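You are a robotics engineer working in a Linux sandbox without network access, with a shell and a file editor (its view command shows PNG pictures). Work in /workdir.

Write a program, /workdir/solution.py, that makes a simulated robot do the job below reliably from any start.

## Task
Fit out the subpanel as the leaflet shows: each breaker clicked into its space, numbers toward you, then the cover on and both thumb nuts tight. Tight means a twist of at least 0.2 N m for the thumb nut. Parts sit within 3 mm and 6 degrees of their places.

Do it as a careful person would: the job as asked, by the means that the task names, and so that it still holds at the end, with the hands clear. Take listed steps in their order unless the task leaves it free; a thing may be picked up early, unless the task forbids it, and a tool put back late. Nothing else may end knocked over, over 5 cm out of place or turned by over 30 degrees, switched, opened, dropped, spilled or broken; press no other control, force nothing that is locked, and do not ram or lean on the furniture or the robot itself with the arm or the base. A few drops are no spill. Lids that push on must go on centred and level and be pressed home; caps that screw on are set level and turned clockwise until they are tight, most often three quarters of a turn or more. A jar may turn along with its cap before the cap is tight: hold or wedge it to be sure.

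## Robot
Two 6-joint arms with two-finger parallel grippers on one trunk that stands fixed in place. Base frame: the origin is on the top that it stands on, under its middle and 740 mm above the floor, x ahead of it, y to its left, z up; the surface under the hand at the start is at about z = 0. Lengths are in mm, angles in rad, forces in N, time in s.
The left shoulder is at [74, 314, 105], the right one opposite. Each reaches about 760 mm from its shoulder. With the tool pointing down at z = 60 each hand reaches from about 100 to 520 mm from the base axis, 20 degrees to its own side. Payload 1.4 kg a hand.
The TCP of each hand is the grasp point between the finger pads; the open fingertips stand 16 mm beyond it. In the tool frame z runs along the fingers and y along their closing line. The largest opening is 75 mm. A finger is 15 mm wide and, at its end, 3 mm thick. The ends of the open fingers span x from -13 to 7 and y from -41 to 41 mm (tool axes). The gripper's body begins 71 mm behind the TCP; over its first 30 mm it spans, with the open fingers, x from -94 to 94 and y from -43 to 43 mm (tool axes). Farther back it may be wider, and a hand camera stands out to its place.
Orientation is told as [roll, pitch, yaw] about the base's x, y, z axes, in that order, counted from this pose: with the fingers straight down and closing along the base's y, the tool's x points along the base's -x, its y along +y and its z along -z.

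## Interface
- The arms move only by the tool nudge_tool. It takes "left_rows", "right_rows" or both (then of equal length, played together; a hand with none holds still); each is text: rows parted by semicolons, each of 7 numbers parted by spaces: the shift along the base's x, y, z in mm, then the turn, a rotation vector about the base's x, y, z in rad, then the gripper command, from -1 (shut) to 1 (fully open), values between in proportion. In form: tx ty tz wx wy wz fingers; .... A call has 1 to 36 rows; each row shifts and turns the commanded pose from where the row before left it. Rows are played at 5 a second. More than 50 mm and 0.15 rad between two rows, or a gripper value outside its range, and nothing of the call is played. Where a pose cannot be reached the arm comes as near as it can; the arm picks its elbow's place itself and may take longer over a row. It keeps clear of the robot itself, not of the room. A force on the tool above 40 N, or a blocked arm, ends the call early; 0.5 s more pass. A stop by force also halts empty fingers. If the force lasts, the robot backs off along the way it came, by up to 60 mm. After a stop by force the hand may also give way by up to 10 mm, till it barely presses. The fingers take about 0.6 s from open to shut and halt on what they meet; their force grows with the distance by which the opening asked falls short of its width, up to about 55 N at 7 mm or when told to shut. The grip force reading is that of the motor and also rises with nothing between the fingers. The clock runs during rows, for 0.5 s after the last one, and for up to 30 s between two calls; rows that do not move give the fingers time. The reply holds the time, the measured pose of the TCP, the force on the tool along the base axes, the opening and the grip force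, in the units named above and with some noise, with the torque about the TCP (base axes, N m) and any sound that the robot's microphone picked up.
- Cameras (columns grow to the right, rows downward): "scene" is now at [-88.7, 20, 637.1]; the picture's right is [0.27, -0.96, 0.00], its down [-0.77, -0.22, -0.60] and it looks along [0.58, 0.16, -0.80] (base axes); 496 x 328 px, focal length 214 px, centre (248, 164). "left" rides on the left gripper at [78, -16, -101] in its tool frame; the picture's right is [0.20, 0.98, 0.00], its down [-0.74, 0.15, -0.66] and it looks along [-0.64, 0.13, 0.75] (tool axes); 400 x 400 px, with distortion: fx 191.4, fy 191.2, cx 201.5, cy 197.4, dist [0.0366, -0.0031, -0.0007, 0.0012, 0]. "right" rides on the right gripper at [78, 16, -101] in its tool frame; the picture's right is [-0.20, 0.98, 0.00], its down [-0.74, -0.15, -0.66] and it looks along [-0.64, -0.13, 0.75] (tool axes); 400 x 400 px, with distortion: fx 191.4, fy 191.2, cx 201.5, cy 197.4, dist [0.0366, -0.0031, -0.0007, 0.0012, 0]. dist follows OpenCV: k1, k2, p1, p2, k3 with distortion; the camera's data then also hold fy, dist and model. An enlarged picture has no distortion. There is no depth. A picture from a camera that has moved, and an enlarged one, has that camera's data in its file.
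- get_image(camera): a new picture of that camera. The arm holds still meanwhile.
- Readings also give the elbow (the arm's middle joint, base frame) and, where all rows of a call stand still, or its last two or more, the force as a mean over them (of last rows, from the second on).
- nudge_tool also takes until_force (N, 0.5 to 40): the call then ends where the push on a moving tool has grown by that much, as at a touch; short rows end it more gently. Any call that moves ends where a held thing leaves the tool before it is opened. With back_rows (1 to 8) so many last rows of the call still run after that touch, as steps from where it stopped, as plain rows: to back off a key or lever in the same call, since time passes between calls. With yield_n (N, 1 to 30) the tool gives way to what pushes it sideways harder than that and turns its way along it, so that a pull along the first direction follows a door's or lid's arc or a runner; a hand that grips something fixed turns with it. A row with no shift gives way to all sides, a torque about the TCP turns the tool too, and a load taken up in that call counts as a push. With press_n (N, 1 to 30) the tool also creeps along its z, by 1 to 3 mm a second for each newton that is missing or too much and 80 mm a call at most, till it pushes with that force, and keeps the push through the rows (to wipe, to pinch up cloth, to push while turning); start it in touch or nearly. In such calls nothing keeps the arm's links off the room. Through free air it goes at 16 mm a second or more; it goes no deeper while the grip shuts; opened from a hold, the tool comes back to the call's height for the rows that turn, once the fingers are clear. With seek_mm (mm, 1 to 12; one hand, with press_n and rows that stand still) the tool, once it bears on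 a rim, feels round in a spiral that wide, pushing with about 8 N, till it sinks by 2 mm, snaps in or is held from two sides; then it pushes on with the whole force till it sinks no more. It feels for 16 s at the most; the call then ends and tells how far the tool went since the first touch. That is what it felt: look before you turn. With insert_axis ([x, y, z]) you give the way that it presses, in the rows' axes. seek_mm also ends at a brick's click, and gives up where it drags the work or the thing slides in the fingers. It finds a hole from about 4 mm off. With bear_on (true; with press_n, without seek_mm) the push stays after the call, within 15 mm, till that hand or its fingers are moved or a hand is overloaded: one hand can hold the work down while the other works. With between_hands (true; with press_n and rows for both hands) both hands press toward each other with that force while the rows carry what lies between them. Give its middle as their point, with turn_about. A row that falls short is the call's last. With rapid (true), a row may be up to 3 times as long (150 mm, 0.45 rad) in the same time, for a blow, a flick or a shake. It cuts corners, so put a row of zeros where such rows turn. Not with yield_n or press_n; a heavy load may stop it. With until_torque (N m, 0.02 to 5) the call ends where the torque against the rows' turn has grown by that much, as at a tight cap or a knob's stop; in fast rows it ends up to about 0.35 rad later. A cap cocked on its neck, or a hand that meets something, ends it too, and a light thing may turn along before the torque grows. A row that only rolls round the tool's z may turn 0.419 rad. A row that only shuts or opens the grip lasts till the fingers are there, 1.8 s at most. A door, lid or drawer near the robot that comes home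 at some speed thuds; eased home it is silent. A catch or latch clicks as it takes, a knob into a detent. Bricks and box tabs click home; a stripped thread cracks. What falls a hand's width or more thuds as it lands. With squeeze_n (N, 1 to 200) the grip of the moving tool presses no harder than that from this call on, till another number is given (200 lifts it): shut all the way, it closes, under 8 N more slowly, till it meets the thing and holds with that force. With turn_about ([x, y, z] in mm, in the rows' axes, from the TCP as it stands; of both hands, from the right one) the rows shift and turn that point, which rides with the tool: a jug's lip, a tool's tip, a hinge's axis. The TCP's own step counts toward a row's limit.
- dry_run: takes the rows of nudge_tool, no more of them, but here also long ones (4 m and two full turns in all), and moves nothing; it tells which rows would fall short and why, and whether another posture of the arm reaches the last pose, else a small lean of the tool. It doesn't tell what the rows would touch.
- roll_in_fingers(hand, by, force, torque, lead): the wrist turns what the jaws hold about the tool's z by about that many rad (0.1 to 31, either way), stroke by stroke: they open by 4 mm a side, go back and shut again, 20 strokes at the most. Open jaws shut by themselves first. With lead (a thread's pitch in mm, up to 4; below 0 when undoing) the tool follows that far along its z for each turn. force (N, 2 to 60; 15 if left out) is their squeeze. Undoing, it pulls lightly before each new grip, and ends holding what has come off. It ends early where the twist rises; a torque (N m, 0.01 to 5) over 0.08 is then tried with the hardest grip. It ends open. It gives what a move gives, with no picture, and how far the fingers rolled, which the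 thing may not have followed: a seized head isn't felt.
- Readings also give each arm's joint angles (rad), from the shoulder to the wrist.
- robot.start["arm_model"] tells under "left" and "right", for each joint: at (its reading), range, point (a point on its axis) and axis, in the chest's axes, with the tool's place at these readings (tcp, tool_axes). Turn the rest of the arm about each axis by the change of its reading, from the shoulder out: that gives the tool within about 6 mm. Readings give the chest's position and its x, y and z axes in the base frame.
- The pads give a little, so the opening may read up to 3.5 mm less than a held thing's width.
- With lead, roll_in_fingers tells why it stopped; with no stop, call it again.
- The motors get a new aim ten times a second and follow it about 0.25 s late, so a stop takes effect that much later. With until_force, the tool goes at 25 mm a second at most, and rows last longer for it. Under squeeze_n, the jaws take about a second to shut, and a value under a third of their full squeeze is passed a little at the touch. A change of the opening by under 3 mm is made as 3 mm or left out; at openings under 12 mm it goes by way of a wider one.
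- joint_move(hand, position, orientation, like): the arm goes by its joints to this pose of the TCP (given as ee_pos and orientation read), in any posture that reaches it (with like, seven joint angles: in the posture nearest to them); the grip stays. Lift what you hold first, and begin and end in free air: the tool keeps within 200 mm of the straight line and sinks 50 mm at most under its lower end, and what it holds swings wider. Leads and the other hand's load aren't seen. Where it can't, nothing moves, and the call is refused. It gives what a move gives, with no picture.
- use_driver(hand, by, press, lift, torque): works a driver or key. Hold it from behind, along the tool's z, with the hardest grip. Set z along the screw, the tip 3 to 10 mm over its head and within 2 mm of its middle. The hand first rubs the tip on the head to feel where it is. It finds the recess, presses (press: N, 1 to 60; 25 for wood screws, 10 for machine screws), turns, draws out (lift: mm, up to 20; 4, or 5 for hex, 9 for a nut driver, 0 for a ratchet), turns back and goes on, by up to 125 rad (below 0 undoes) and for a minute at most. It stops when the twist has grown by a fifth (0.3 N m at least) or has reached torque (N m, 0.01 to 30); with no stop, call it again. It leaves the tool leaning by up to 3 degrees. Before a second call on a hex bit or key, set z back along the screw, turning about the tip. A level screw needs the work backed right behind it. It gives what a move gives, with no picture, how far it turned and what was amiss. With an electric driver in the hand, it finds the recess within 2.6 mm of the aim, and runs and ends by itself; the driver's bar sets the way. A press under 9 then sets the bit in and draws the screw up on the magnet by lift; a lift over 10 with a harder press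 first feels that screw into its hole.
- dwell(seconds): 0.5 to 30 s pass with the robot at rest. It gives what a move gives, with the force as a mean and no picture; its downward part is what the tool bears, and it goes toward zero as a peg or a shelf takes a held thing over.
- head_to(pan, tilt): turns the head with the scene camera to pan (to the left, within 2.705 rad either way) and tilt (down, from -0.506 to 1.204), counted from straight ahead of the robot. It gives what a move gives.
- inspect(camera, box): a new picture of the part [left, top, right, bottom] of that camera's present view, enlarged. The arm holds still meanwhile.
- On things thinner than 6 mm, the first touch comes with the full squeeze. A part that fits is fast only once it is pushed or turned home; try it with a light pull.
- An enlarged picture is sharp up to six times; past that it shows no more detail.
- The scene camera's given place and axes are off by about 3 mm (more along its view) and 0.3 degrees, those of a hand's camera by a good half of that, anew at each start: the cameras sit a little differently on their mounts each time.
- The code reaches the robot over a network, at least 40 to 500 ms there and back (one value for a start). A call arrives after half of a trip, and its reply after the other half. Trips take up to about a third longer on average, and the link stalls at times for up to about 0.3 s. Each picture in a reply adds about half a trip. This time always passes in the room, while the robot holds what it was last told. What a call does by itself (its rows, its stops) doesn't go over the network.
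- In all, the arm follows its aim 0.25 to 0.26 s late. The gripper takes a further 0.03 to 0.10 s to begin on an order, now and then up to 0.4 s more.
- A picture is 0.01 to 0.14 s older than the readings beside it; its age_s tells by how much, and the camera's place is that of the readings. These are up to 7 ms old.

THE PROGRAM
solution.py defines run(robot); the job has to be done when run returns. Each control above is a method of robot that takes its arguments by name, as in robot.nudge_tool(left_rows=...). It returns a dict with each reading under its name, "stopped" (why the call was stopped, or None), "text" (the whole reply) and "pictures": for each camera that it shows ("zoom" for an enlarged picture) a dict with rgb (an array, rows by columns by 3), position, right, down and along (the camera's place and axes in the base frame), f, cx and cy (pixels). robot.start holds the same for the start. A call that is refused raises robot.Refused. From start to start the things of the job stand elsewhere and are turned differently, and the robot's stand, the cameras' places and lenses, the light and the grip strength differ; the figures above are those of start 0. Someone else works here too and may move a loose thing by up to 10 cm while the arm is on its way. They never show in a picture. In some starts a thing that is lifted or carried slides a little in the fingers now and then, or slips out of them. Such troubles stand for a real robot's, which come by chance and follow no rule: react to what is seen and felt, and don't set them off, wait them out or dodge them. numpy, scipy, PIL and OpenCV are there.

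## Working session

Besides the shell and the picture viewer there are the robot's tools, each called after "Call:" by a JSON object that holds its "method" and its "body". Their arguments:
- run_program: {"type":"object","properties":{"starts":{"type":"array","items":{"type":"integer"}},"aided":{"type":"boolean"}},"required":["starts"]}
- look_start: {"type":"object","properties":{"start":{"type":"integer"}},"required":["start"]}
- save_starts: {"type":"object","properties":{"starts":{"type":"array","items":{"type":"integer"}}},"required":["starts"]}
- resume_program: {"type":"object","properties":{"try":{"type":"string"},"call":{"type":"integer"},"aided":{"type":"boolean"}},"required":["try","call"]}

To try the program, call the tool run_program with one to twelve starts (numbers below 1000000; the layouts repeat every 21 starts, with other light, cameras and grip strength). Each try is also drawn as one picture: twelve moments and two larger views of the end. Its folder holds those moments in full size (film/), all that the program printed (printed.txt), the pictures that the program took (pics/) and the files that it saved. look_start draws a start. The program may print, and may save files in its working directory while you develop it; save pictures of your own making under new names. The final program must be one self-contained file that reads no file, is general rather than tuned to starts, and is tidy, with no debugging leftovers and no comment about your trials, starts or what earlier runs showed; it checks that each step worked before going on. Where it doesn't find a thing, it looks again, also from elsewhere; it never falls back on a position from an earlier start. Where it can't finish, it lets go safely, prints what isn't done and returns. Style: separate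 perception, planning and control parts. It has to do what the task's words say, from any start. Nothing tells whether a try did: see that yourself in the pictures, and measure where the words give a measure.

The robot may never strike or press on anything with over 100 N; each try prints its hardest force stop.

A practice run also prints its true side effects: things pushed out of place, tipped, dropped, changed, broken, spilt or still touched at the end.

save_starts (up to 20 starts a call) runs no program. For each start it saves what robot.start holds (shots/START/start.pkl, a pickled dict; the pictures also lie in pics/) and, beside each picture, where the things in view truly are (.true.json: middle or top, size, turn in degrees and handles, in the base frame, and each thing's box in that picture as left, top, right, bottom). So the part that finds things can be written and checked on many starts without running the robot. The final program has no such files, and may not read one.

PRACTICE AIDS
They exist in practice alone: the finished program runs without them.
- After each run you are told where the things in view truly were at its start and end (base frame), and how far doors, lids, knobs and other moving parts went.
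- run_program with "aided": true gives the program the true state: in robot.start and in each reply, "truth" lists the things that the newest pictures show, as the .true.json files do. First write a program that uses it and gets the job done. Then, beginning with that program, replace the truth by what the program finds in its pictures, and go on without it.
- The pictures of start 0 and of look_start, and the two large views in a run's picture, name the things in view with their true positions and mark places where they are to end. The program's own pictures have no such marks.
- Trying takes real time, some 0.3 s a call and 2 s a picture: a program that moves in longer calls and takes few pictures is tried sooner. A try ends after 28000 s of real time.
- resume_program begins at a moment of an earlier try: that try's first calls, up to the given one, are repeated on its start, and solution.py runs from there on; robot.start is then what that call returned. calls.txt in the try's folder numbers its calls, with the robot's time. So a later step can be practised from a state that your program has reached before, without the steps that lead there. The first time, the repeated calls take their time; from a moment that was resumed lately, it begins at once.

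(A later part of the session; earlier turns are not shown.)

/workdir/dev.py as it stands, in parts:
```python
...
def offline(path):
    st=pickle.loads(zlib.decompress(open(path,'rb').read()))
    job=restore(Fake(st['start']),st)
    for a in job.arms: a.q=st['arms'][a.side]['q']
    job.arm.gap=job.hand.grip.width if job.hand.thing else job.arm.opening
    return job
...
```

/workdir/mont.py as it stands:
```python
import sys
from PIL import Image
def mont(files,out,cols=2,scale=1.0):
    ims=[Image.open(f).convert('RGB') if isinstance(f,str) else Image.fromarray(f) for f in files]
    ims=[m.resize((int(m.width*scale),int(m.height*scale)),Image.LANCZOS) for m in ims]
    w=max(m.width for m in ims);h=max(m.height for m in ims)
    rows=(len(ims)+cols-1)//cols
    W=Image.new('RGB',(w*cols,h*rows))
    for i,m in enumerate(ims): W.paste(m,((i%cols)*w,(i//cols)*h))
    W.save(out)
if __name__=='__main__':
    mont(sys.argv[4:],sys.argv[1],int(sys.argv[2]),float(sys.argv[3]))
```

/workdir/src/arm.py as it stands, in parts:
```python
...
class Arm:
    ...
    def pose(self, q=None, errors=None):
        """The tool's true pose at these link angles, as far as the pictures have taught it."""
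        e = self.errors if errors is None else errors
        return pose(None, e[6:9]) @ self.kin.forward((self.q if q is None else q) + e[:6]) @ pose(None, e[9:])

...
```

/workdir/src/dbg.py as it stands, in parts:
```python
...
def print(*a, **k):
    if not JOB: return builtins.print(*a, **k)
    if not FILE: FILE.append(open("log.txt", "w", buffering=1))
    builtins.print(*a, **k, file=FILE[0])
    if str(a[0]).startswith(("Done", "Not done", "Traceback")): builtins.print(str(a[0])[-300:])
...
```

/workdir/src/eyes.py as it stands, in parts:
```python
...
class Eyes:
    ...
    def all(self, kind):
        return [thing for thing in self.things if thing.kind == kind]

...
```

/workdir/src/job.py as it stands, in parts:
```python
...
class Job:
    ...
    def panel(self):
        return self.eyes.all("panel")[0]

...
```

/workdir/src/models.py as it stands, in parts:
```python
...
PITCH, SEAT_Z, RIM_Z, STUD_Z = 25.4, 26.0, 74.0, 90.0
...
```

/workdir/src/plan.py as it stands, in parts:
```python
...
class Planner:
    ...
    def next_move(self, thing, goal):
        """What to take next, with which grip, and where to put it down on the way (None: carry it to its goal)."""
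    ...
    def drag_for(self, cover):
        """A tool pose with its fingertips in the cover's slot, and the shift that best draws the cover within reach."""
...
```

Call:
{"method": "run_program", "body": {"starts": [56,59,42,44,45,51,52,53,54,60,61,62]}}

```text
start 56: the program ran to its end; ended at 1770 s after 779 calls; force stops 0; side effects: none; picture: runs/032_start56/film.png
truly, at the start (base frame, mm): kitchen subpanel middle [345.0, -168.0, 45.0], turned -97.0 degrees; panel cover middle [482.0, 184.0, 11.0], turned -80.0 degrees; green double breaker middle [253.0, -450.0, 36.0], turned -115.0 degrees; red breaker middle [163.0, -3.0, 36.0], turned -95.0 degrees; blue breaker middle [249.0, -590.0, 36.0], turned -115.0 degrees; white breaker middle [247.0, 148.0, 36.0], turned -55.0 degrees; red breaker middle [255.0, -376.0, 36.0], turned -102.0 degrees; yellow breaker middle [170.0, 287.0, 36.0], turned -56.0 degrees; blue breaker middle [232.0, 225.0, 36.0], turned -88.0 degrees; thumb nut middle [503.0, -296.0, 8.0], turned -112.0 degrees; thumb nut middle [358.0, -408.0, 8.0], turned -79.0 degrees; subpanel leaflet middle [658.0, -355.0, 133.0], turned -98.0 degrees
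truly, at the end (base frame, mm): kitchen subpanel middle [345.0, -168.0, 45.0], turned -97.0 degrees; panel cover middle [345.0, -167.0, 84.0], turned -98.0 degrees; green double breaker middle [354.0, -92.0, 62.0], turned -97.0 degrees; red breaker middle [340.0, -206.0, 62.0], turned -98.0 degrees; blue breaker middle [347.0, -155.0, 62.0], turned -97.0 degrees; white breaker middle [344.0, -181.0, 62.0], turned -98.0 degrees; red breaker middle [350.0, -130.0, 62.0], turned -98.0 degrees; yellow breaker middle [337.0, -231.0, 62.0], turned -98.0 degrees; blue breaker middle [334.0, -256.0, 62.0], turned -97.0 degrees; thumb nut middle [404.0, -261.0, 85.0], turned 54.0 degrees; thumb nut middle [289.0, -52.0, 85.0], turned 34.0 degrees; subpanel leaflet middle [658.0, -355.0, 133.0], turned -98.0 degrees
Done.

start 59: the program ran to its end; ended at 1139 s after 628 calls; force stops 0; side effects: none; picture: runs/032_start59/film.png
truly, at the start (base frame, mm): kitchen subpanel middle [379.0, -281.0, 45.0], turned -45.0 degrees; panel cover middle [311.0, 127.0, 11.0], turned -38.0 degrees; green double breaker middle [503.0, -521.0, 36.0], turned -36.0 degrees; red breaker middle [155.0, -176.0, 36.0], turned -50.0 degrees; blue breaker middle [729.0, -447.0, 36.0], turned -63.0 degrees; white breaker middle [165.0, -49.0, 36.0], turned -45.0 degrees; red breaker middle [495.0, -425.0, 36.0], turned -44.0 degrees; yellow breaker middle [67.0, -120.0, 36.0], turned -23.0 degrees; blue breaker middle [126.0, 34.0, 36.0], turned -15.0 degrees; thumb nut middle [586.0, -283.0, 8.0], turned -11.0 degrees; thumb nut middle [540.0, -445.0, 8.0], turned -15.0 degrees; subpanel leaflet middle [671.0, -58.0, 133.0], turned -39.0 degrees
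truly, at the end (base frame, mm): kitchen subpanel middle [379.0, -281.0, 45.0], turned -45.0 degrees; panel cover middle [379.0, -281.0, 85.0], turned -45.0 degrees; green double breaker middle [325.0, -227.0, 62.0], turned -45.0 degrees; red breaker middle [352.0, -254.0, 62.0], turned -45.0 degrees; blue breaker middle [442.0, -344.0, 62.0], turned -45.0 degrees; white breaker middle [388.0, -290.0, 62.0], turned -45.0 degrees; red breaker middle [406.0, -308.0, 62.0], turned -46.0 degrees; yellow breaker middle [424.0, -326.0, 62.0], turned -45.0 degrees; blue breaker middle [370.0, -272.0, 62.0], turned -45.0 degrees; thumb nut middle [489.0, -291.0, 85.0], turned 98.0 degrees; thumb nut middle [253.0, -255.0, 85.0], turned -176.0 degrees; subpanel leaflet middle [671.0, -58.0, 133.0], turned -39.0 degrees
Done.

start 42: the program ran to its end; ended at 1514 s after 770 calls; force stops 0; side effects: none; picture: runs/032_start42/film.png
truly, at the start (base frame, mm): kitchen subpanel middle [411.0, 128.0, 45.0], turned -140.0 degrees; panel cover middle [769.0, 305.0, 11.0], turned -136.0 degrees; green double breaker middle [140.0, -14.0, 36.0], turned -157.0 degrees; red breaker middle [570.0, 318.0, 36.0], turned -173.0 degrees; blue breaker middle [118.0, -198.0, 36.0], turned -153.0 degrees; white breaker middle [466.0, 418.0, 36.0], turned -154.0 degrees; red breaker middle [243.0, 4.0, 36.0], turned -139.0 degrees; yellow breaker middle [668.0, 547.0, 36.0], turned -106.0 degrees; blue breaker middle [568.0, 510.0, 36.0], turned -159.0 degrees; thumb nut middle [274.0, -66.0, 8.0], turned -143.0 degrees; thumb nut middle [167.0, -100.0, 8.0], turned -165.0 degrees; subpanel leaflet middle [551.0, -157.0, 133.0], turned -123.0 degrees
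truly, at the end (base frame, mm): kitchen subpanel middle [411.0, 128.0, 45.0], turned -140.0 degrees; panel cover middle [412.0, 128.0, 84.0], turned -139.0 degrees; green double breaker middle [470.0, 177.0, 62.0], turned -140.0 degrees; red breaker middle [382.0, 103.0, 62.0], turned -140.0 degrees; blue breaker middle [421.0, 136.0, 62.0], turned -139.0 degrees; white breaker middle [402.0, 120.0, 62.0], turned -140.0 degrees; red breaker middle [441.0, 153.0, 62.0], turned -140.0 degrees; yellow breaker middle [363.0, 87.0, 62.0], turned -140.0 degrees; blue breaker middle [344.0, 71.0, 62.0], turned -140.0 degrees; thumb nut middle [392.0, 20.0, 85.0], turned 5.0 degrees; thumb nut middle [449.0, 251.0, 85.0], turned 28.0 degrees; subpanel leaflet middle [551.0, -157.0, 133.0], turned -123.0 degrees
Done.

start 44: the simulator could not run this start; take another

start 45: the program ran to its end; ended at 1269 s after 667 calls; force stops 0; side effects: none; picture: runs/032_start45/film.png
truly, at the start (base frame, mm): kitchen subpanel middle [387.0, 176.0, 45.0], turned -134.0 degrees; panel cover middle [768.0, 300.0, 11.0], turned -147.0 degrees; green double breaker middle [139.0, -22.0, 36.0], turned -102.0 degrees; red breaker middle [460.0, 398.0, 36.0], turned -115.0 degrees; blue breaker middle [118.0, -188.0, 36.0], turned -166.0 degrees; white breaker middle [544.0, 341.0, 36.0], turned -114.0 degrees; red breaker middle [162.0, 100.0, 36.0], turned -138.0 degrees; yellow breaker middle [697.0, 540.0, 36.0], turned -130.0 degrees; blue breaker middle [556.0, 422.0, 36.0], turned -129.0 degrees; thumb nut middle [435.0, -98.0, 8.0], turned -147.0 degrees; thumb nut middle [334.0, -69.0, 8.0], turned -133.0 degrees; subpanel leaflet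 middle [587.0, -182.0, 133.0], turned -134.0 degrees
truly, at the end (base frame, mm): kitchen subpanel middle [387.0, 177.0, 45.0], turned -134.0 degrees; panel cover middle [386.0, 177.0, 84.0], turned -134.0 degrees; green double breaker middle [440.0, 231.0, 62.0], turned -135.0 degrees; red breaker middle [360.0, 149.0, 62.0], turned -134.0 degrees; blue breaker middle [395.0, 186.0, 62.0], turned -134.0 degrees; white breaker middle [378.0, 168.0, 62.0], turned -134.0 degrees; red breaker middle [413.0, 204.0, 62.0], turned -134.0 degrees; yellow breaker middle [342.0, 131.0, 62.0], turned -134.0 degrees; blue breaker middle [324.0, 113.0, 62.0], turned -135.0 degrees; thumb nut middle [377.0, 67.0, 85.0], turned 12.0 degrees; thumb nut middle [412.0, 303.0, 85.0], turned 64.0 degrees; subpanel leaflet middle [587.0, -182.0, 133.0], turned -134.0 degrees
Done.

start 51: the program ran to its end; ended at 1485 s after 772 calls; force stops 0; side effects: none; picture: runs/032_start51/film.png
truly, at the start (base frame, mm): kitchen subpanel middle [404.0, 246.0, 45.0], turned -134.0 degrees; panel cover middle [773.0, 384.0, 11.0], turned -144.0 degrees; green double breaker middle [80.0, 77.0, 36.0], turned -120.0 degrees; red breaker middle [537.0, 428.0, 36.0], turned -126.0 degrees; blue breaker middle [134.0, -23.0, 36.0], turned -115.0 degrees; white breaker middle [523.0, 544.0, 36.0], turned -102.0 degrees; red breaker middle [219.0, 109.0, 36.0], turned -135.0 degrees; yellow breaker middle [678.0, 590.0, 36.0], turned -147.0 degrees; blue breaker middle [626.0, 558.0, 36.0], turned -150.0 degrees; thumb nut middle [213.0, 47.0, 8.0], turned -172.0 degrees; thumb nut middle [297.0, 55.0, 8.0], turned -166.0 degrees; subpanel leaflet middle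 [530.0, -41.0, 133.0], turned -142.0 degrees
truly, at the end (base frame, mm): kitchen subpanel middle [403.0, 247.0, 45.0], turned -134.0 degrees; panel cover middle [401.0, 248.0, 85.0], turned -134.0 degrees; green double breaker middle [456.0, 302.0, 62.0], turned -134.0 degrees; red breaker middle [376.0, 220.0, 62.0], turned -133.0 degrees; blue breaker middle [411.0, 257.0, 62.0], turned -134.0 degrees; white breaker middle [394.0, 238.0, 62.0], turned -134.0 degrees; red breaker middle [429.0, 275.0, 62.0], turned -134.0 degrees; yellow breaker middle [359.0, 202.0, 62.0], turned -134.0 degrees; blue breaker middle [341.0, 183.0, 62.0], turned -134.0 degrees; thumb nut middle [427.0, 374.0, 85.0], turned 42.0 degrees; thumb nut middle [394.0, 138.0, 85.0], turned -21.0 degrees; subpanel leaflet middle [530.0, -41.0, 133.0], turned -142.0 degrees
Done.

start 52: the program ran to its end; ended at 1617 s after 798 calls; force stops 0; side effects: none; picture: runs/032_start52/film.png
truly, at the start (base frame, mm): kitchen subpanel middle [319.0, 245.0, 45.0], turned -140.0 degrees; panel cover middle [688.0, 349.0, 11.0], turned -146.0 degrees; green double breaker middle [19.0, 127.0, 36.0], turned -120.0 degrees; red breaker middle [468.0, 393.0, 36.0], turned -110.0 degrees; blue breaker middle [92.0, -62.0, 36.0], turned -140.0 degrees; white breaker middle [406.0, 511.0, 36.0], turned -136.0 degrees; red breaker middle [147.0, 79.0, 36.0], turned -154.0 degrees; yellow breaker middle [544.0, 669.0, 36.0], turned -94.0 degrees; blue breaker middle [607.0, 531.0, 36.0], turned -171.0 degrees; thumb nut middle [212.0, 16.0, 8.0], turned -114.0 degrees; thumb nut middle [179.0, -48.0, 8.0], turned -134.0 degrees; subpanel leaflet middle [454.0,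 8.0, 133.0], turned -137.0 degrees
truly, at the end (base frame, mm): kitchen subpanel middle [319.0, 245.0, 45.0], turned -140.0 degrees; panel cover middle [319.0, 246.0, 84.0], turned -140.0 degrees; green double breaker middle [377.0, 293.0, 62.0], turned -141.0 degrees; red breaker middle [289.0, 220.0, 62.0], turned -141.0 degrees; blue breaker middle [328.0, 253.0, 62.0], turned -140.0 degrees; white breaker middle [309.0, 237.0, 62.0], turned -140.0 degrees; red breaker middle [348.0, 269.0, 62.0], turned -140.0 degrees; yellow breaker middle [270.0, 204.0, 62.0], turned -140.0 degrees; blue breaker middle [250.0, 188.0, 62.0], turned -140.0 degrees; thumb nut middle [357.0, 368.0, 85.0], turned 125.0 degrees; thumb nut middle [298.0, 137.0, 85.0], turned 61.0 degrees; subpanel leaflet middle [454.0, 8.0, 133.0], turned -137.0 degrees
Done.

start 53: the program did not end by itself; ended at 971 s after 536 calls; force stops 0; side effects: none; picture: runs/032_start53/film.png
truly, at the start (base frame, mm): kitchen subpanel middle [360.0, 270.0, 45.0], turned -140.0 degrees; panel cover middle [784.0, 344.0, 11.0], turned -149.0 degrees; green double breaker middle [149.0, 0.0, 36.0], turned -140.0 degrees; red breaker middle [489.0, 481.0, 36.0], turned -142.0 degrees; blue breaker middle [85.0, -84.0, 36.0], turned -148.0 degrees; white breaker middle [590.0, 499.0, 36.0], turned -131.0 degrees; red breaker middle [250.0, 106.0, 36.0], turned -136.0 degrees; yellow breaker middle [602.0, 623.0, 36.0], turned -159.0 degrees; blue breaker middle [683.0, 534.0, 36.0], turned -160.0 degrees; thumb nut middle [195.0, 84.0, 8.0], turned -161.0 degrees; thumb nut middle [233.0, 50.0, 8.0], turned -119.0 degrees; subpanel leaflet middle [503.0, -38.0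, 133.0], turned -155.0 degrees
truly, at the end (base frame, mm): kitchen subpanel middle [360.0, 270.0, 45.0], turned -140.0 degrees; panel cover middle [359.0, 271.0, 85.0], turned -140.0 degrees; green double breaker middle [419.0, 319.0, 62.0], turned -141.0 degrees; red breaker middle [331.0, 246.0, 62.0], turned -139.0 degrees; blue breaker middle [370.0, 278.0, 62.0], turned -140.0 degrees; white breaker middle [350.0, 262.0, 62.0], turned -141.0 degrees; red breaker middle [389.0, 295.0, 62.0], turned -140.0 degrees; yellow breaker middle [311.0, 230.0, 62.0], turned -140.0 degrees; blue breaker middle [292.0, 213.0, 62.0], turned -140.0 degrees; thumb nut middle [398.0, 393.0, 85.0], turned 73.0 degrees; thumb nut middle [197.0, 136.0, 8.0], turned -120.0 degrees; subpanel leaflet middle [503.0, -38.0, 133.0], turned -155.0 degrees

start 54: the program did not end by itself; ended at 498 s after 346 calls; force stops 0; side effects: none; picture: runs/032_start54/film.png
truly, at the start (base frame, mm): kitchen subpanel middle [364.0, 277.0, 45.0], turned -143.0 degrees; panel cover middle [661.0, 458.0, 11.0], turned -134.0 degrees; green double breaker middle [2.0, 188.0, 36.0], turned -125.0 degrees; red breaker middle [416.0, 510.0, 36.0], turned -140.0 degrees; blue breaker middle [137.0, -31.0, 36.0], turned -141.0 degrees; white breaker middle [460.0, 595.0, 36.0], turned -102.0 degrees; red breaker middle [185.0, 168.0, 36.0], turned -131.0 degrees; yellow breaker middle [590.0, 713.0, 36.0], turned -151.0 degrees; blue breaker middle [507.0, 680.0, 36.0], turned -125.0 degrees; thumb nut middle [265.0, 63.0, 8.0], turned -161.0 degrees; thumb nut middle [43.0, 89.0, 8.0], turned -142.0 degrees; subpanel leaflet middle [534.0, 25.0, 133.0],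 turned -122.0 degrees
truly, at the end (base frame, mm): kitchen subpanel middle [364.0, 277.0, 45.0], turned -143.0 degrees; panel cover middle [661.0, 458.0, 11.0], turned -134.0 degrees; green double breaker middle [425.0, 323.0, 62.0], turned -143.0 degrees; red breaker middle [334.0, 254.0, 62.0], turned -143.0 degrees; blue breaker middle [374.0, 285.0, 62.0], turned -143.0 degrees; white breaker middle [354.0, 269.0, 62.0], turned -143.0 degrees; red breaker middle [395.0, 300.0, 62.0], turned -142.0 degrees; yellow breaker middle [313.0, 239.0, 62.0], turned -143.0 degrees; blue breaker middle [293.0, 224.0, 62.0], turned -144.0 degrees; thumb nut middle [265.0, 63.0, 8.0], turned -161.0 degrees; thumb nut middle [43.0, 89.0, 8.0], turned -142.0 degrees; subpanel leaflet middle [534.0, 25.0, 133.0], turned -122.0 degrees

start 60: the program ran to its end; ended at 646 s after 366 calls; force stops 0; side effects: none; picture: runs/032_start60/film.png
truly, at the start (base frame, mm): kitchen subpanel middle [392.0, 181.0, 45.0], turned -131.0 degrees; panel cover middle [753.0, 175.0, 11.0], turned -145.0 degrees; green double breaker middle [111.0, 18.0, 36.0], turned -126.0 degrees; red breaker middle [489.0, 428.0, 36.0], turned -175.0 degrees; blue breaker middle [163.0, -200.0, 36.0], turned -118.0 degrees; white breaker middle [587.0, 396.0, 36.0], turned -142.0 degrees; red breaker middle [173.0, 85.0, 36.0], turned -163.0 degrees; yellow breaker middle [628.0, 557.0, 36.0], turned -111.0 degrees; blue breaker middle [562.0, 511.0, 36.0], turned -127.0 degrees; thumb nut middle [410.0, -60.0, 8.0], turned -174.0 degrees; thumb nut middle [236.0, -27.0, 8.0], turned -134.0 degrees; subpanel leaflet middle [512.0, -190.0, 133.0], turned -126.0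 degrees
truly, at the end (base frame, mm): kitchen subpanel middle [392.0, 181.0, 45.0], turned -131.0 degrees; panel cover middle [753.0, 175.0, 11.0], turned -145.0 degrees; green double breaker middle [142.0, -71.0, 36.0], turned -143.0 degrees; red breaker middle [489.0, 428.0, 36.0], turned -175.0 degrees; blue breaker middle [163.0, -200.0, 36.0], turned -118.0 degrees; red breaker middle [173.0, 85.0, 36.0], turned -163.0 degrees; thumb nut middle [236.0, -27.0, 8.0], turned -134.0 degrees; subpanel leaflet middle [512.0, -190.0, 133.0], turned -126.0 degrees
Not done: the green breaker in space 1, the red breaker in space 3, the blue breaker in space 4, the white breaker in space 5, the red breaker in space 6, the yellow breaker in space 7, the blue breaker in space 8, the cover, the first thumb nut, the second thumb nut.

start 61: the program ran to its end; ended at 1476 s after 720 calls; force stops 0; side effects: none; picture: runs/032_start61/film.png
truly, at the start (base frame, mm): kitchen subpanel middle [396.0, 217.0, 45.0], turned -136.0 degrees; panel cover middle [826.0, 289.0, 11.0], turned -131.0 degrees; green double breaker middle [162.0, 46.0, 36.0], turned -138.0 degrees; red breaker middle [623.0, 339.0, 36.0], turned -102.0 degrees; blue breaker middle [119.0, -16.0, 36.0], turned -159.0 degrees; white breaker middle [478.0, 423.0, 36.0], turned -105.0 degrees; red breaker middle [254.0, 61.0, 36.0], turned -116.0 degrees; yellow breaker middle [713.0, 528.0, 36.0], turned -137.0 degrees; blue breaker middle [684.0, 466.0, 36.0], turned -145.0 degrees; thumb nut middle [360.0, -67.0, 8.0], turned -113.0 degrees; thumb nut middle [321.0, 13.0, 8.0], turned -130.0 degrees; subpanel leaflet middle [617.0, -93.0, 133.0], turned -121.0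 degrees
truly, at the end (base frame, mm): kitchen subpanel middle [396.0, 217.0, 45.0], turned -136.0 degrees; panel cover middle [395.0, 217.0, 84.0], turned -136.0 degrees; green double breaker middle [451.0, 270.0, 62.0], turned -137.0 degrees; red breaker middle [368.0, 191.0, 62.0], turned -136.0 degrees; blue breaker middle [405.0, 226.0, 62.0], turned -135.0 degrees; white breaker middle [386.0, 209.0, 62.0], turned -136.0 degrees; red breaker middle [423.0, 244.0, 62.0], turned -136.0 degrees; yellow breaker middle [350.0, 173.0, 62.0], turned -136.0 degrees; blue breaker middle [331.0, 156.0, 62.0], turned -137.0 degrees; thumb nut middle [383.0, 108.0, 85.0], turned 49.0 degrees; thumb nut middle [425.0, 343.0, 85.0], turned 64.0 degrees; subpanel leaflet middle [617.0, -93.0, 133.0], turned -121.0 degrees
Done.

start 62: the program did not end by itself; ended at 1150 s after 625 calls; force stops 0; side effects: none; picture: runs/032_start62/film.png
truly, at the start (base frame, mm): kitchen subpanel middle [426.0, 127.0, 45.0], turned -146.0 degrees; panel cover middle [784.0, 257.0, 11.0], turned -150.0 degrees; green double breaker middle [84.0, 84.0, 36.0], turned -138.0 degrees; red breaker middle [560.0, 310.0, 36.0], turned -112.0 degrees; blue breaker middle [90.0, -153.0, 36.0], turned -168.0 degrees; white breaker middle [478.0, 450.0, 36.0], turned -148.0 degrees; red breaker middle [145.0, 135.0, 36.0], turned -173.0 degrees; yellow breaker middle [629.0, 585.0, 36.0], turned -165.0 degrees; blue breaker middle [684.0, 461.0, 36.0], turned -160.0 degrees; thumb nut middle [200.0, 9.0, 8.0], turned -162.0 degrees; thumb nut middle [253.0, -60.0, 8.0], turned -130.0 degrees; subpanel leaflet middle [508.0, -201.0, 133.0], turned -124.0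 degrees
truly, at the end (base frame, mm): kitchen subpanel middle [426.0, 127.0, 45.0], turned -146.0 degrees; panel cover middle [425.0, 128.0, 85.0], turned -146.0 degrees; green double breaker middle [489.0, 170.0, 62.0], turned -146.0 degrees; red breaker middle [394.0, 106.0, 62.0], turned -146.0 degrees; blue breaker middle [436.0, 134.0, 62.0], turned -146.0 degrees; white breaker middle [415.0, 120.0, 62.0], turned -145.0 degrees; red breaker middle [457.0, 149.0, 62.0], turned -146.0 degrees; yellow breaker middle [373.0, 91.0, 62.0], turned -146.0 degrees; blue breaker middle [352.0, 77.0, 62.0], turned -145.0 degrees; thumb nut middle [260.0, -59.0, 11.0], turned -116.0 degrees; subpanel leaflet middle [508.0, -201.0, 133.0], turned -124.0 degrees
```

```bash
cd /workdir && for s in 53 54 62; do echo "#### $s"; ls runs/032_start$s | head -30 | tr '\n' ' '; echo; cat runs/032_start$s/printed.txt | tail -5; tail -14 runs/032_start$s/log.txt | cut -c1-200; tail -3 runs/032_start$s/calls.txt | cut -c1-200; done; ls runs/032_start44; free -m; df -h /workdir | tail -1
```

```text
#### 53
calls.txt film film.png log.txt pics printed.txt seek_536_nut.pkl solution.py state_cover_in_hand_388.pkl state_nut_in_hand_413.pkl state_nut_started_428.pkl state_seek_536.pkl state_step10_513.pkl state_step1_18.pkl state_step2_65.pkl state_step3_100.pkl state_step4_150.pkl state_step5_201.pkl state_step6_231.pkl state_step7_286.pkl state_step8_340.pkl state_step9_398.pkl 
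  height -0.7
=== the second thumb nut  t=929
move nut A0.2 None 
look nut 0.81 0.83 202 True [ 2.6 -1.6  2.8 -0.9  0.5  1.6]
move nut A0.2 None 
grasp nut [-0.1 -0.   2.3] [0.1 0.4 2.8]
gap 0.0
Trouble with the second thumb nut: the grip missed.
=== the second thumb nut  t=955
move nut B0.2 None 
look nut 0.02 0.01 186 False [ 4.8 -0.8  0.2 -0.  -0.1  0. ]
Trouble with the second thumb nut: the nut is no longer where it was.
=== the second thumb nut  t=960
TRUE 536 nut last [231.2  43.2   0. ] []
534 967.5 s get_image
535 970.7 s nudge_tool
536 970.9 s get_image
#### 54
calls.txt film film.png log.txt pics printed.txt solution.py state_step1_18.pkl state_step2_92.pkl state_step3_128.pkl state_step4_163.pkl state_step5_198.pkl state_step6_229.pkl state_step7_285.pkl state_step8_346.pkl 
panel 0.8 0.79 832 [ 0.5  0.5  0.2  0.2 -0.2  0.1]
in hand 0.82 0.65 192 [-0.3 -0.   0.   0.   0.4  0.2]
panel 0.78 0.77 784 [ 0.   0.3  0.   0.3 -0.1  0.1]
in hand 0.79 0.69 168 [ 0.1 -0.1 -0.1 -0.1 -0.2 -0. ]
  aligned [ 1.2 -0.  -0.1 -0.5 -0.5  0.4]
panel 0.79 0.79 795 [ 0.2  1.2  0.4  0.3 -0.  -0. ]
in hand 0.78 0.72 165 [ 0.2 -0.  -0.2 -0.  -0.2 -0.1]
  aligned [-0.3 -0.6 -1.3 -0.1 -0.4 -0. ]
  off [-1.6  0.3 -0.2] [0.1 0.2 0.3]
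  down [-0.6 -0.6 -0.3  0.1  0.5 -0. ] [ 3.5 -0.3  2.8]
  press 15 -0.5 [-3.5 -0.3 43.2] [-0.3  1.  10.5]
   REPLY {'heard': 'snap'}
  press 21 -0.5 [-3.1 -0.  41.6] [ 0.2  1.  17.4]
=== the cover  t=498
344 494.9 s nudge_tool
345 495.9 s nudge_tool
346 498.1 s nudge_tool
#### 62
calls.txt film film.png log.txt pics printed.txt seek_444_cover.pkl seek_625_nut.pkl solution.py state_cover_in_hand_461.pkl state_nut_in_hand_488.pkl state_nut_started_502.pkl state_seek_444.pkl state_seek_625.pkl state_step10_605.pkl state_step1_18.pkl state_step2_81.pkl state_step3_117.pkl state_step4_175.pkl state_step5_213.pkl state_step6_269.pkl state_step7_338.pkl state_step8_393.pkl state_step9_478.pkl 
  height -0.6
  stroke 9 3.4 False 24.8 [ 6.6  1.8 13.8]
  stroke 10 3.6 True 23.6 [ 0.8 -0.  15.3]
nut 0.83 228 [ 2.3 -2.6 -0.8 -0.2 -0.1 -0.1]
  height -0.8
=== the second thumb nut  t=1113
move nut A0.2 None 
look nut 0.82 0.85 199 True [ 2.2  1.8  1.3 -0.4  0.5 -1.6]
move nut A0.2 None 
grasp nut [ 0.2 -0.3  1.9] [ 0.5 -0.9  2.8]
   REPLY {'stopped': 'stopped in row 9 (left hand): the held thing left the tool'}
Trouble with the second thumb nut: it slipped out of the fingers.
=== the second thumb nut  t=1138
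TRUE 625 nut last [258.1 -60.5  40.9] []
623 1146.6 s get_image
624 1149.8 s nudge_tool
625 1150.0 s get_image
               total        used        free      shared  buff/cache   available
Mem:            3984         286        3786          13          71        3698
Swap:              0           0           0
/dev/vda        252G  3.3G   78G   4% /ls: cannot access 'runs/032_start44': No such file or directory
```

```bash
cd /workdir && cut -c1-200 runs/032_start60/log.txt | head -150
```

```text
=== finding the parts  t=0
found panel [395. 181.] -131
leaflet [ 587.1 -130.2] -161 2.15 0.2 159
leaflet [ 535.9 -150.2] -132 2.14 0.91 112
leaflet [ 525.7 -162.2] -120 1.97 0.91 123
found leaflet [ 516. -190.] -126
found cover [758. 175.] -145
found green [113.  15.] -126
found red [486. 422.] -175
found red [175.  82.] -162
found blue [562. 509.] -127
found blue [ 167. -199.] -118
found yellow [627. 555.] -109
found white [588. 394.] -141
found nut [411. -62.] 10
found nut [233. -25.] 18
panel 0.86 0.6 497 [ 0.4  1.4  4.1  2.2  2.7 -3.3]
panel 0.87 0.85 606 [ 1.5  0.6  1.8  0.3  0.3 -0.5]
=== the green breaker in space 1  t=27
move green A0.2 [136. -54.   0.] 
look green 0.88 0.88 369 True [11.9  0.9  2.6  1.  -1.3 -0.5]
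   turned 0.62
move green B0.2 [136. -54.   0.] 
look green 0.76 0.66 423 True [-5.8  4.7  2.9  1.2 -0.6  0.4]
   turned 0.59
move green A0.2 [136. -54.   0.] 
look green 0.85 0.85 479 True [ 6.7 -3.2  2.2  1.1 -1.2 -0.3]
   turned 0.6
move green B0.2 [136. -54.   0.] 
look green 0.74 0.65 424 True [-5.9  2.4  2.4  1.1 -0.5  0. ]
   turned 0.58
move green A0.3 [136. -54.   0.] 
look green 0.87 0.86 453 True [ 6.3 -0.8  2.8  1.1 -1.4  0.3]
   turned 0.61
move green B0.2 [136. -54.   0.] 
look green 0.75 0.65 424 True [-3.9  2.4  1.8  1.  -0.6 -0.5]
   turned 0.58
move green A0.3 [136. -54.   0.] 
look green 0.86 0.86 458 True [ 3.7 -1.5  2.4  0.9 -1.2  0.6]
   turned 0.61
move green B0.2 [136. -54.   0.] 
look green 0.76 0.67 426 True [-2.7  2.4  1.9  1.  -0.5 -0.5]
   turned 0.59
move green A0.3 [136. -54.   0.] 
look green 0.86 0.86 463 True [ 3.7 -1.1  2.6  1.1 -1.1  0.3]
   turned 0.61
move green B0.2 [136. -54.   0.] 
look green 0.75 0.67 426 True [-3.1  3.   1.9  1.1 -0.5 -0.4]
   turned 0.58
move green A0.3 [136. -54.   0.] 
look green 0.87 0.86 460 True [ 4.5 -1.7  2.6  1.1 -1.1  0.3]
   turned 0.61
move green B0.2 [136. -54.   0.] 
look green 0.75 0.65 425 True [-3.3  3.   1.7  1.1 -0.5 -0.2]
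   turned 0.58
move green A0.3 [136. -54.   0.] 
look green 0.87 0.86 460 True [ 4.1 -2.1  2.6  1.  -1.1  0.3]
   turned 0.61
move green B0.2 [136. -54.   0.] 
look green 0.74 0.64 426 True [-2.6  3.5  2.3  1.1 -0.6 -0.4]
   turned 0.57
move green A0.3 [136. -54.   0.] 
look green 0.86 0.85 462 True [ 4.  -2.1  2.7  1.  -1.1  0.4]
   turned 0.61
move green B0.2 [136. -54.   0.] 
look green 0.74 0.66 426 True [-3.1  3.3  1.7  1.1 -0.6 -0.4]
   turned 0.58
Trouble with the green breaker in space 1: no good grip on the green.
=== the green breaker in space 1  t=143
move green A0.3 [136. -54.   0.] 
look green 0.87 0.85 461 True [ 5.2 -1.5  2.9  1.  -1.4  0.6]
   turned 0.61
move green B0.2 [136. -54.   0.] 
look green 0.75 0.66 424 True [-4.   2.6  1.8  1.  -0.6 -0.5]
   turned 0.58
move green A0.3 [136. -54.   0.] 
look green 0.86 0.86 458 True [ 3.2 -1.1  2.6  1.  -1.1  0.5]
   turned 0.61
move green B0.2 [136. -54.   0.] 
look green 0.75 0.65 427 True [-2.4  2.3  1.8  1.  -0.5 -0.5]
   turned 0.59
move green A0.3 [136. -54.   0.] 
look green 0.87 0.86 458 True [ 4.  -1.6  2.5  0.9 -1.2  0.5]
   turned 0.61
move green B0.2 [136. -54.   0.] 
look green 0.75 0.65 424 True [-2.1  3.7  2.5  1.  -0.6 -0.4]
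   turned 0.58
move green A0.3 [136. -54.   0.] 
look green 0.87 0.87 460 True [ 3.6 -3.1  2.6  0.9 -1.2  0.4]
   turned 0.62
move green B0.2 [136. -54.   0.] 
look green 0.74 0.66 424 True [-3.1  3.6  1.6  1.  -0.6 -0.5]
   turned 0.57
move green A0.3 [136. -54.   0.] 
look green 0.87 0.87 458 True [ 3.9 -1.6  2.4  1.  -1.1  0.4]
   turned 0.61
move green B0.2 [136. -54.   0.] 
look green 0.75 0.67 424 True [-3.2  2.9  1.8  1.  -0.5 -0.2]
   turned 0.58
move green A0.3 [136. -54.   0.] 
look green 0.86 0.85 463 True [ 3.4 -1.   2.5  1.1 -1.   0.3]
   turned 0.61
move green B0.2 [136. -54.   0.] 
look green 0.74 0.64 426 True [-2.4  2.6  1.8  1.  -0.5 -0.4]
   turned 0.57
move green A0.3 [136. -54.   0.] 
look green 0.87 0.86 462 True [ 4.  -2.   2.7  0.9 -1.2  0.4]
   turned 0.62
move green B0.2 [136. -54.   0.] 
look green 0.74 0.63 423 True [-2.4  2.8  1.8  0.9 -0.4 -0.4]
   turned 0.57
move green A0.3 [136. -54.   0.] 
look green 0.87 0.86 466 True [ 2.5 -1.8  2.5  0.9 -1.1  0.5]
   turned 0.61
move green B0.2 [136. -54.   0.] 
look green 0.75 0.67 426 True [-1.8  2.8  2.1  1.  -0.6 -0.6]
   turned 0.58
Trouble with the green breaker in space 1: no good grip on the green.
=== the green breaker in space 1  t=258
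move green A0.3 [136. -54.   0.] 
look green 0.86 0.84 454 True [ 4.2 -0.8  2.6  1.1 -1.2  0.8]
   turned 0.6
move green B0.2 [136. -54.   0.] 
look green 0.76 0.69 425 True [-3.4  2.2  1.9  1.  -0.6 -0.6]
   turned 0.59
move green A0.3 [136. -54.   0.] 
look green 0.87 0.86 462 True [ 4.  -1.8  2.7  0.9 -1.2  0.3]
   turned 0.6
move green B0.2 [136. -54.   0.] 
look green 0.75 0.65 424 True [-3.1  3.4  1.7  1.  -0.6 -0.4]
   turned 0.58
move green A0.3 [136. -54.   0.] 
look green 0.86 0.86 459 True [ 4.3 -2.1  2.5  1.  -1.2  0.4]
   turned 0.61
move green B0.2 [136. -54.   0.] 
look green 0.77 0.67 424 True [-3.   3.2  1.7  1.  -0.6 -0.4]
   turned 0.6
move green A0.3 [136. -54.   0.] 
look green 0.86 0.86 456 True [ 4.1 -1.6  2.6  1.  -1.3  0.6]
   turned 0.61
move green B0.2 [136. -54.   0.] 
look green 0.75 0.65 424 True [-2.6  3.   2.1  1.1 -0.6 -0.5]
   turned 0.58
move green A0.3 [136. -54.   0.] 
look green 0.86 0.85 457 True [ 3.4 -1.8  2.7  1.  -1.   0.3]
   turned 0.61
move green B0.2 [136. -54.   0.] 
look green 0.75 0.67 426 True [-2.7  3.1  1.9  1.1 -0.6 -0.3]
   turned 0.58
move green A0.3 [136. -54.   0.] 
```

```bash
cd /workdir && (dmesg 2>/dev/null | tail -8); cat t15.py; cat src/fallen.py; ls -la --time-style=full-iso runs/032_start*/log.txt runs/032_start*/calls.txt runs/032_start*/film.png | awk '{print $7,$9}'
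```

```text
from dev import *
import time
def unpack(d):
    v=View.__new__(View); v.rgb,v.T,v.f,v.centre,v.dist=d['rgb'],d['T'],d['f'],d['centre'],d['dist']; v.size=np.array(v.rgb.shape[1::-1]); v.blurs={}
    v.gain=np.clip(110/(cv2.GaussianBlur(v.rgb.max(2).astype(np.float32),(0,0),10)[...,None]+5),1,4)
    v.shades=shades(v.blurred(.7)); v.robot=[([Solid(a,c) for a,c in ss],T) for ss,T in d['robot']]
    return v
def case(f):
    d=pickle.loads(zlib.decompress(open(f,'rb').read())); d['views']=[unpack(v) for v in d['views']]; d['zooms']=[unpack(v) for v in d['zooms']]
    d['scene']=[(SOLIDS[k],T) for k,T in d['things']]; d['hulls']=[(HULLS[k],T) for k,T in d['things']]
    return d
if __name__=='__main__':
    out=[]
    for f in sys.argv[1:]:
        d=case(f); k=d['kind']; t0=time.time()
        T,w=FallenSearch(d['views'],k,d['scene'],d['hulls']).best(d['last'])
        print('  ',f,'%.1fs'%(time.time()-t0),round(w,2),[(t['centre'],t['tilt']) for t in d['true']])
        T=T if T is not None else d['last']
        ims=[cv2.resize(draw(v,Outline(v,SOLIDS[k],T,d['scene']),T,1),(330,330)) for v in d['views']+d['zooms'][-1:]]
        out.append(np.hstack((ims*4)[:4]))
    Image.fromarray(np.vstack(out[:4])).save('/tmp/m.png')


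def skin(kind):
    """Points all over a thing, with their normals and colour groups; each stands for the same area."""
    low, high = CORNERS[kind].min(0), CORNERS[kind].max(0)
    counts = np.round((high - low) / np.linalg.norm(high - low) * 14).astype(int).clip(1)
    ticks = [a + (np.arange(n) + 0.5) * (b - a) / n for a, b, n in zip(low, high, counts)]
    rows = []
    for axis, normal in [(axis, sign * np.eye(3)[axis]) for axis in range(3) for sign in (1, -1)]:
        aims = np.stack(np.meshgrid(*[[0.0] if k == axis else ticks[k] for k in range(3)]), -1).reshape(-1, 3)
        rays = unit(aims - 2e4 * normal)
        depth, colour = cast(2e4 * normal, rays, [(SOLIDS[kind], np.eye(4))])
        hit = np.isfinite(depth)
        rows.append(np.c_[2e4 * normal + rays[hit] * depth[hit, None], np.tile(normal, (hit.sum(), 1)),
                          grouped(shades(colour[hit] * 0.8)).argmax(1)])
    rows = np.concatenate(rows)
    return rows[:, :3], rows[:, 3:6], rows[:, 6].astype(int)


SKINS = {kind: skin(kind) for kind in ("cover", "nut", *PAINT)}


class Surprise:
    """For each pixel of a view and each colour group: the log odds that something of that colour
    stands there, against the scene as it is known."""

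    def __init__(self, view, scene):
        self.view, size = view, tuple(int(v) for v in view.size)
        uv = np.stack(np.meshgrid(*[np.linspace(0, v - 1, v // 3) for v in size]), -1)
        depth, colour = cast(view.T[:3, 3], unit(view.rays(uv)), scene + view.robot + [(TABLE, np.eye(4))])
        due = np.where(np.isnan(colour[:, :1]), 1, grouped(shades(np.nan_to_num(colour) * 0.8))).astype(np.float32)
        due[:, 0] = np.maximum(due[:, 0], 0.2)
        due = cv2.resize(cv2.dilate(due.reshape(*uv.shape[:2], -1), np.ones((3, 3))), size)
        self.depth = cv2.resize(np.minimum(depth, 5e3).reshape(uv.shape[:2]), size, interpolation=cv2.INTER_NEAREST)
        seen = grouped(view.shades)
        self.odds = np.log((seen + 0.1) / ((seen * due).sum(-1, keepdims=True) + 0.1))

    def at(self, local, groups):
        """The odds at points in the camera's frame, and whether the points would be in sight."""
        uv = np.rint(self.view.pixels(local).clip(-9, 9999)).astype(np.int32)
        u, v = uv[..., 0].clip(0, self.view.size[0] - 1), uv[..., 1].clip(0, self.view.size[1] - 1)
        shown = (u == uv[..., 0]) & (v == uv[..., 1]) & (local[..., 2] > 20)
        return self.odds[v, u, groups], shown & (np.linalg.norm(local, axis=-1) < self.depth[v, u] + 4)

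    def weigh(self, kind, poses):
        """For each pose of a thing: the odds summed over what would be seen of it, and the area of that."""
        points, normals, groups = SKINS[kind]
        local = (inv(self.view.T) @ poses).astype(np.float32)
        turned = local[:, :3, :3].transpose(0, 2, 1)
        points = points.astype(np.float32) @ turned + local[:, None, :3, 3]
        odds, shown = self.at(points, groups)
        area = np.maximum(-(normals.astype(np.float32) @ turned * unit(points)).sum(-1), 0) * shown * np.where(groups, 2.5, 1)
        return (odds * area).sum(1), area.sum(1)


def lookalikes(kind, T):
    """Other poses in which a thing would look much the same: a nut at any tilt, others end for end."""
    if kind != "nut":
        return [T @ flat_pose(0, 0, np.pi)]
    turns = [np.eye(3), rot([np.pi, 0, 0])] + [rot(UP * turn) @ rot([0, -np.pi / 2, 0]) for turn in TURNS]
    return [pose(R, apply(T, MIDDLES[kind]) - R @ MIDDLES[kind]) for R in turns]


def tumbling(kind, shift, turn):
    """The covariance of a thing that may be shifted by so many mm and turned any way round its middle."""
    return carried(spread(shift, turn), pose(None, -MIDDLES[kind]))


class FallenSearch:
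    """A search, in several views, for a thing that may lie at any tilt and lean on others."""

    def __init__(self, views, kind, scene, hulls):
        self.views, self.kind, self.random = views, kind, np.random.default_rng(0)
        self.maps, self.obstacles = [Surprise(view, scene) for view in views], Obstacles(hulls + [(TABLE, np.eye(4))])
        self.others = scene + [(TABLE, np.eye(4))]
        points = SKINS[kind][0]
        self.corners, self.size = points[ConvexHull(points).vertices[::2]], np.ptp(points, axis=0).max()

    def apart(self, poses):
        return self.obstacles.apart(self.corners @ poses[:, :3, :3].transpose(0, 2, 1) + poses[:, None, :3, 3])

    def merit(self, poses):
        """How well the colours speak for each pose, less what it sinks into things or floats above them."""
        apart = self.apart(poses)
        misfit = np.maximum(-apart - 3, 0).mean(1) * 4 + np.maximum(apart.min(1) - 8, 0)
        return sum(each.weigh(self.kind, poses)[0] for each in self.maps) / len(self.maps) - 2 * misfit

    def shaken(self, poses, count, shift, turn):
        poses, middle = np.repeat(poses, count, 0), MIDDLES[self.kind]
        moves = self.random.normal(size=(len(poses), 6)) * np.r_[np.ones(3) * shift, np.ones(3) * turn]
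        moves[::count] = 0
        centres = poses[:, :3, :3] @ middle + poses[:, :3, 3] + moves[:, :3]
        poses[:, :3, :3] = rot(moves[:, 3:]) @ poses[:, :3, :3]
        poses[:, :3, 3] = centres - poses[:, :3, :3] @ middle
        return poses

    def straight_down(self, last):
        """The pose in which the thing first meets something when it is let down from the pose last."""
        poses = np.array([pose(None, -UP * drop) @ last for drop in np.arange(0, 300, 3.0)])
        return poses[(self.apart(poses).min(1) < 0).argmax()]

    def by_colour(self, last):
        """Poses at any tilt that put one of the thing's colours where it is most surprising."""
        points, _, groups = SKINS[self.kind]
        places = last[:3, 3] * [1, 1, 0] + self.random.uniform([-220, -220, 4], [220, 220, 150], (400000, 3))
        poses = []
        for group in np.unique(groups[np.bincount(groups)[groups] > 10]):
            odds = sum(np.prod(each.at(apply(inv(each.view.T), places), group), 0) for each in self.maps)
            likely = self.random.choice(places[np.argsort(-odds)[:1500]], 6000)
            turns = Rotation.from_quat(self.random.normal(size=(6000, 4))).as_matrix()
            marks = self.random.choice(points[groups == group], 6000)
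            poses += [pose(R, place - R @ mark) for R, place, mark in zip(turns, likely, marks)]
        return np.array(poses)

    def improved(self, poses, count):
        """The best few different poses that are reached from these by climbing in merit."""
        for keep, step in ((120, 1.0), (120, 0.7), (80, 0.5), (60, 0.4), (40, 0.25), (40, 0.15)):
            poses = poses[np.argsort(-self.merit(poses))[:keep]]
            poses = self.shaken(poses, 25, step * min(self.size / 12, 12), step * (0.05 if self.kind == "cover" else 0.3))
            poses = poses[self.merit(poses).reshape(keep, -1).argmax(1) + 25 * np.arange(keep)]
        score, best = self.merit(poses), []
        while len(best) < count and score.max() > 0:
            best.append(poses[score.argmax()])
            apart = (poses - best[-1])[:, :3]
            score[np.abs(apart[..., :3]).max((1, 2)) + np.linalg.norm(apart @ np.r_[MIDDLES[self.kind], 1], axis=1) / self.size < 0.4] = 0
        return best

    def fitted(self, T, share=1.0):
        """The fit to the edges in the pictures near a pose."""
        cov = tumbling(self.kind, share * min(self.size / 16, 10), share * (4 if self.kind == "cover" else 8))
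        views = sorted(self.views, key=lambda view: -len(Outline(view, SOLIDS[self.kind], T, view.robot)))
        return locate(views, SOLIDS[self.kind], T, cov, lambda _: self.others, tries=2)

    def worth(self, fit):
        return (fit.count > 20) * (0.8 * fit.support + 0.2 * fit.weakest + 0.1 * np.log(np.clip(self.merit(fit.T[None])[0], 5, 80) / 20))

    def best(self, last):
        """The likeliest pose of a thing that has come from the pose last, and how far it is to be trusted."""
        landed, cover = self.straight_down(last), self.kind == "cover"
        starts = self.improved(self.shaken(landed[None], 5000, [40, 40, 15] if cover else 14, 0.2), 3)
        anywhere = self.shaken(level(last)[None], 9000, [70, 70, 1], [0, 0, 0.6]) if cover else self.by_colour(last)
        fits = [self.fitted(T) for T in starts + self.improved(anywhere, 5)] + [self.fitted(landed, 1.6)]
        best = max(fits, key=self.worth)
        fits += [self.fitted(T, 0.4) for T in [best.T, rested(self.kind, best.T), *lookalikes(self.kind, best.T)[:2]]]
        best = max(fits, key=self.worth)
        print("fallen", self.kind, apply(best.T, MIDDLES[self.kind]), (100 * best.T[2, :3]).round(), best.count, "%.2f %.2f %.0f" % (best.support, best.weakest, self.merit(best.T[None])[0]), [round(100 * self.worth(f)) for f in fits])  #D
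        return best.T, self.worth(best)
00:00:00.000000000 runs/032_start42/calls.txt
00:00:00.000000000 runs/032_start42/film.png
04:10:29.022218362 runs/032_start42/log.txt
00:00:00.000000000 runs/032_start45/calls.txt
00:00:00.000000000 runs/032_start45/film.png
04:06:05.786207259 runs/032_start45/log.txt
00:00:00.000000000 runs/032_start51/calls.txt
00:00:00.000000000 runs/032_start51/film.png
04:10:32.500393001 runs/032_start51/log.txt
00:00:00.000000000 runs/032_start52/calls.txt
00:00:00.000000000 runs/032_start52/film.png
04:11:42.738221471 runs/032_start52/log.txt
00:00:00.000000000 runs/032_start53/calls.txt
00:00:00.000000000 runs/032_start53/film.png
04:00:06.682192113 runs/032_start53/log.txt
00:00:00.000000000 runs/032_start54/calls.txt
00:00:00.000000000 runs/032_start54/film.png
03:49:49.290166072 runs/032_start54/log.txt
00:00:00.000000000 runs/032_start56/calls.txt
00:00:00.000000000 runs/032_start56/film.png
04:17:04.940265385 runs/032_start56/log.txt
00:00:00.000000000 runs/032_start59/calls.txt
00:00:00.000000000 runs/032_start59/film.png
04:05:39.246206140 runs/032_start59/log.txt
00:00:00.000000000 runs/032_start60/calls.txt
00:00:00.000000000 runs/032_start60/film.png
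03:51:33.166465666 runs/032_start60/log.txt
00:00:00.000000000 runs/032_start61/calls.txt
00:00:00.000000000 runs/032_start61/film.png
04:09:40.340383353 runs/032_start61/log.txt
00:00:00.000000000 runs/032_start62/calls.txt
00:00:00.000000000 runs/032_start62/film.png
04:02:21.994197820 runs/032_start62/log.txt
```

```bash
cd /workdir && cat > t20.py <<'E'
from dev import *
import time, resource
job=offline('runs/032_start54/state_step8_346.pkl')
t0=time.process_time()
c=job.eyes.all('cover')[0]
m=job.planner.next_move(c,job.panel.T@pose(None,(0,0,RIM_Z)))
print(m, time.process_time()-t0, resource.getrusage(0).ru_maxrss/1e3)
d=job.planner.drag_for(c)
print(d, time.process_time()-t0, resource.getrusage(0).ru_maxrss/1e3)
E
timeout 500 python3 t20.py
```

```text
None 0.014318560999999841 184.132
(array([[  0.4,  -0.8,   0.4, 659.2],
       [ -0.9,  -0.4,   0.1, 441.8],
       [  0.1,  -0.4,  -0.9,  20.2],
       [  0. ,   0. ,   0. ,   1. ]]), array([-162.6,  162.6,    0. ])) 2.979180501 848.044
```

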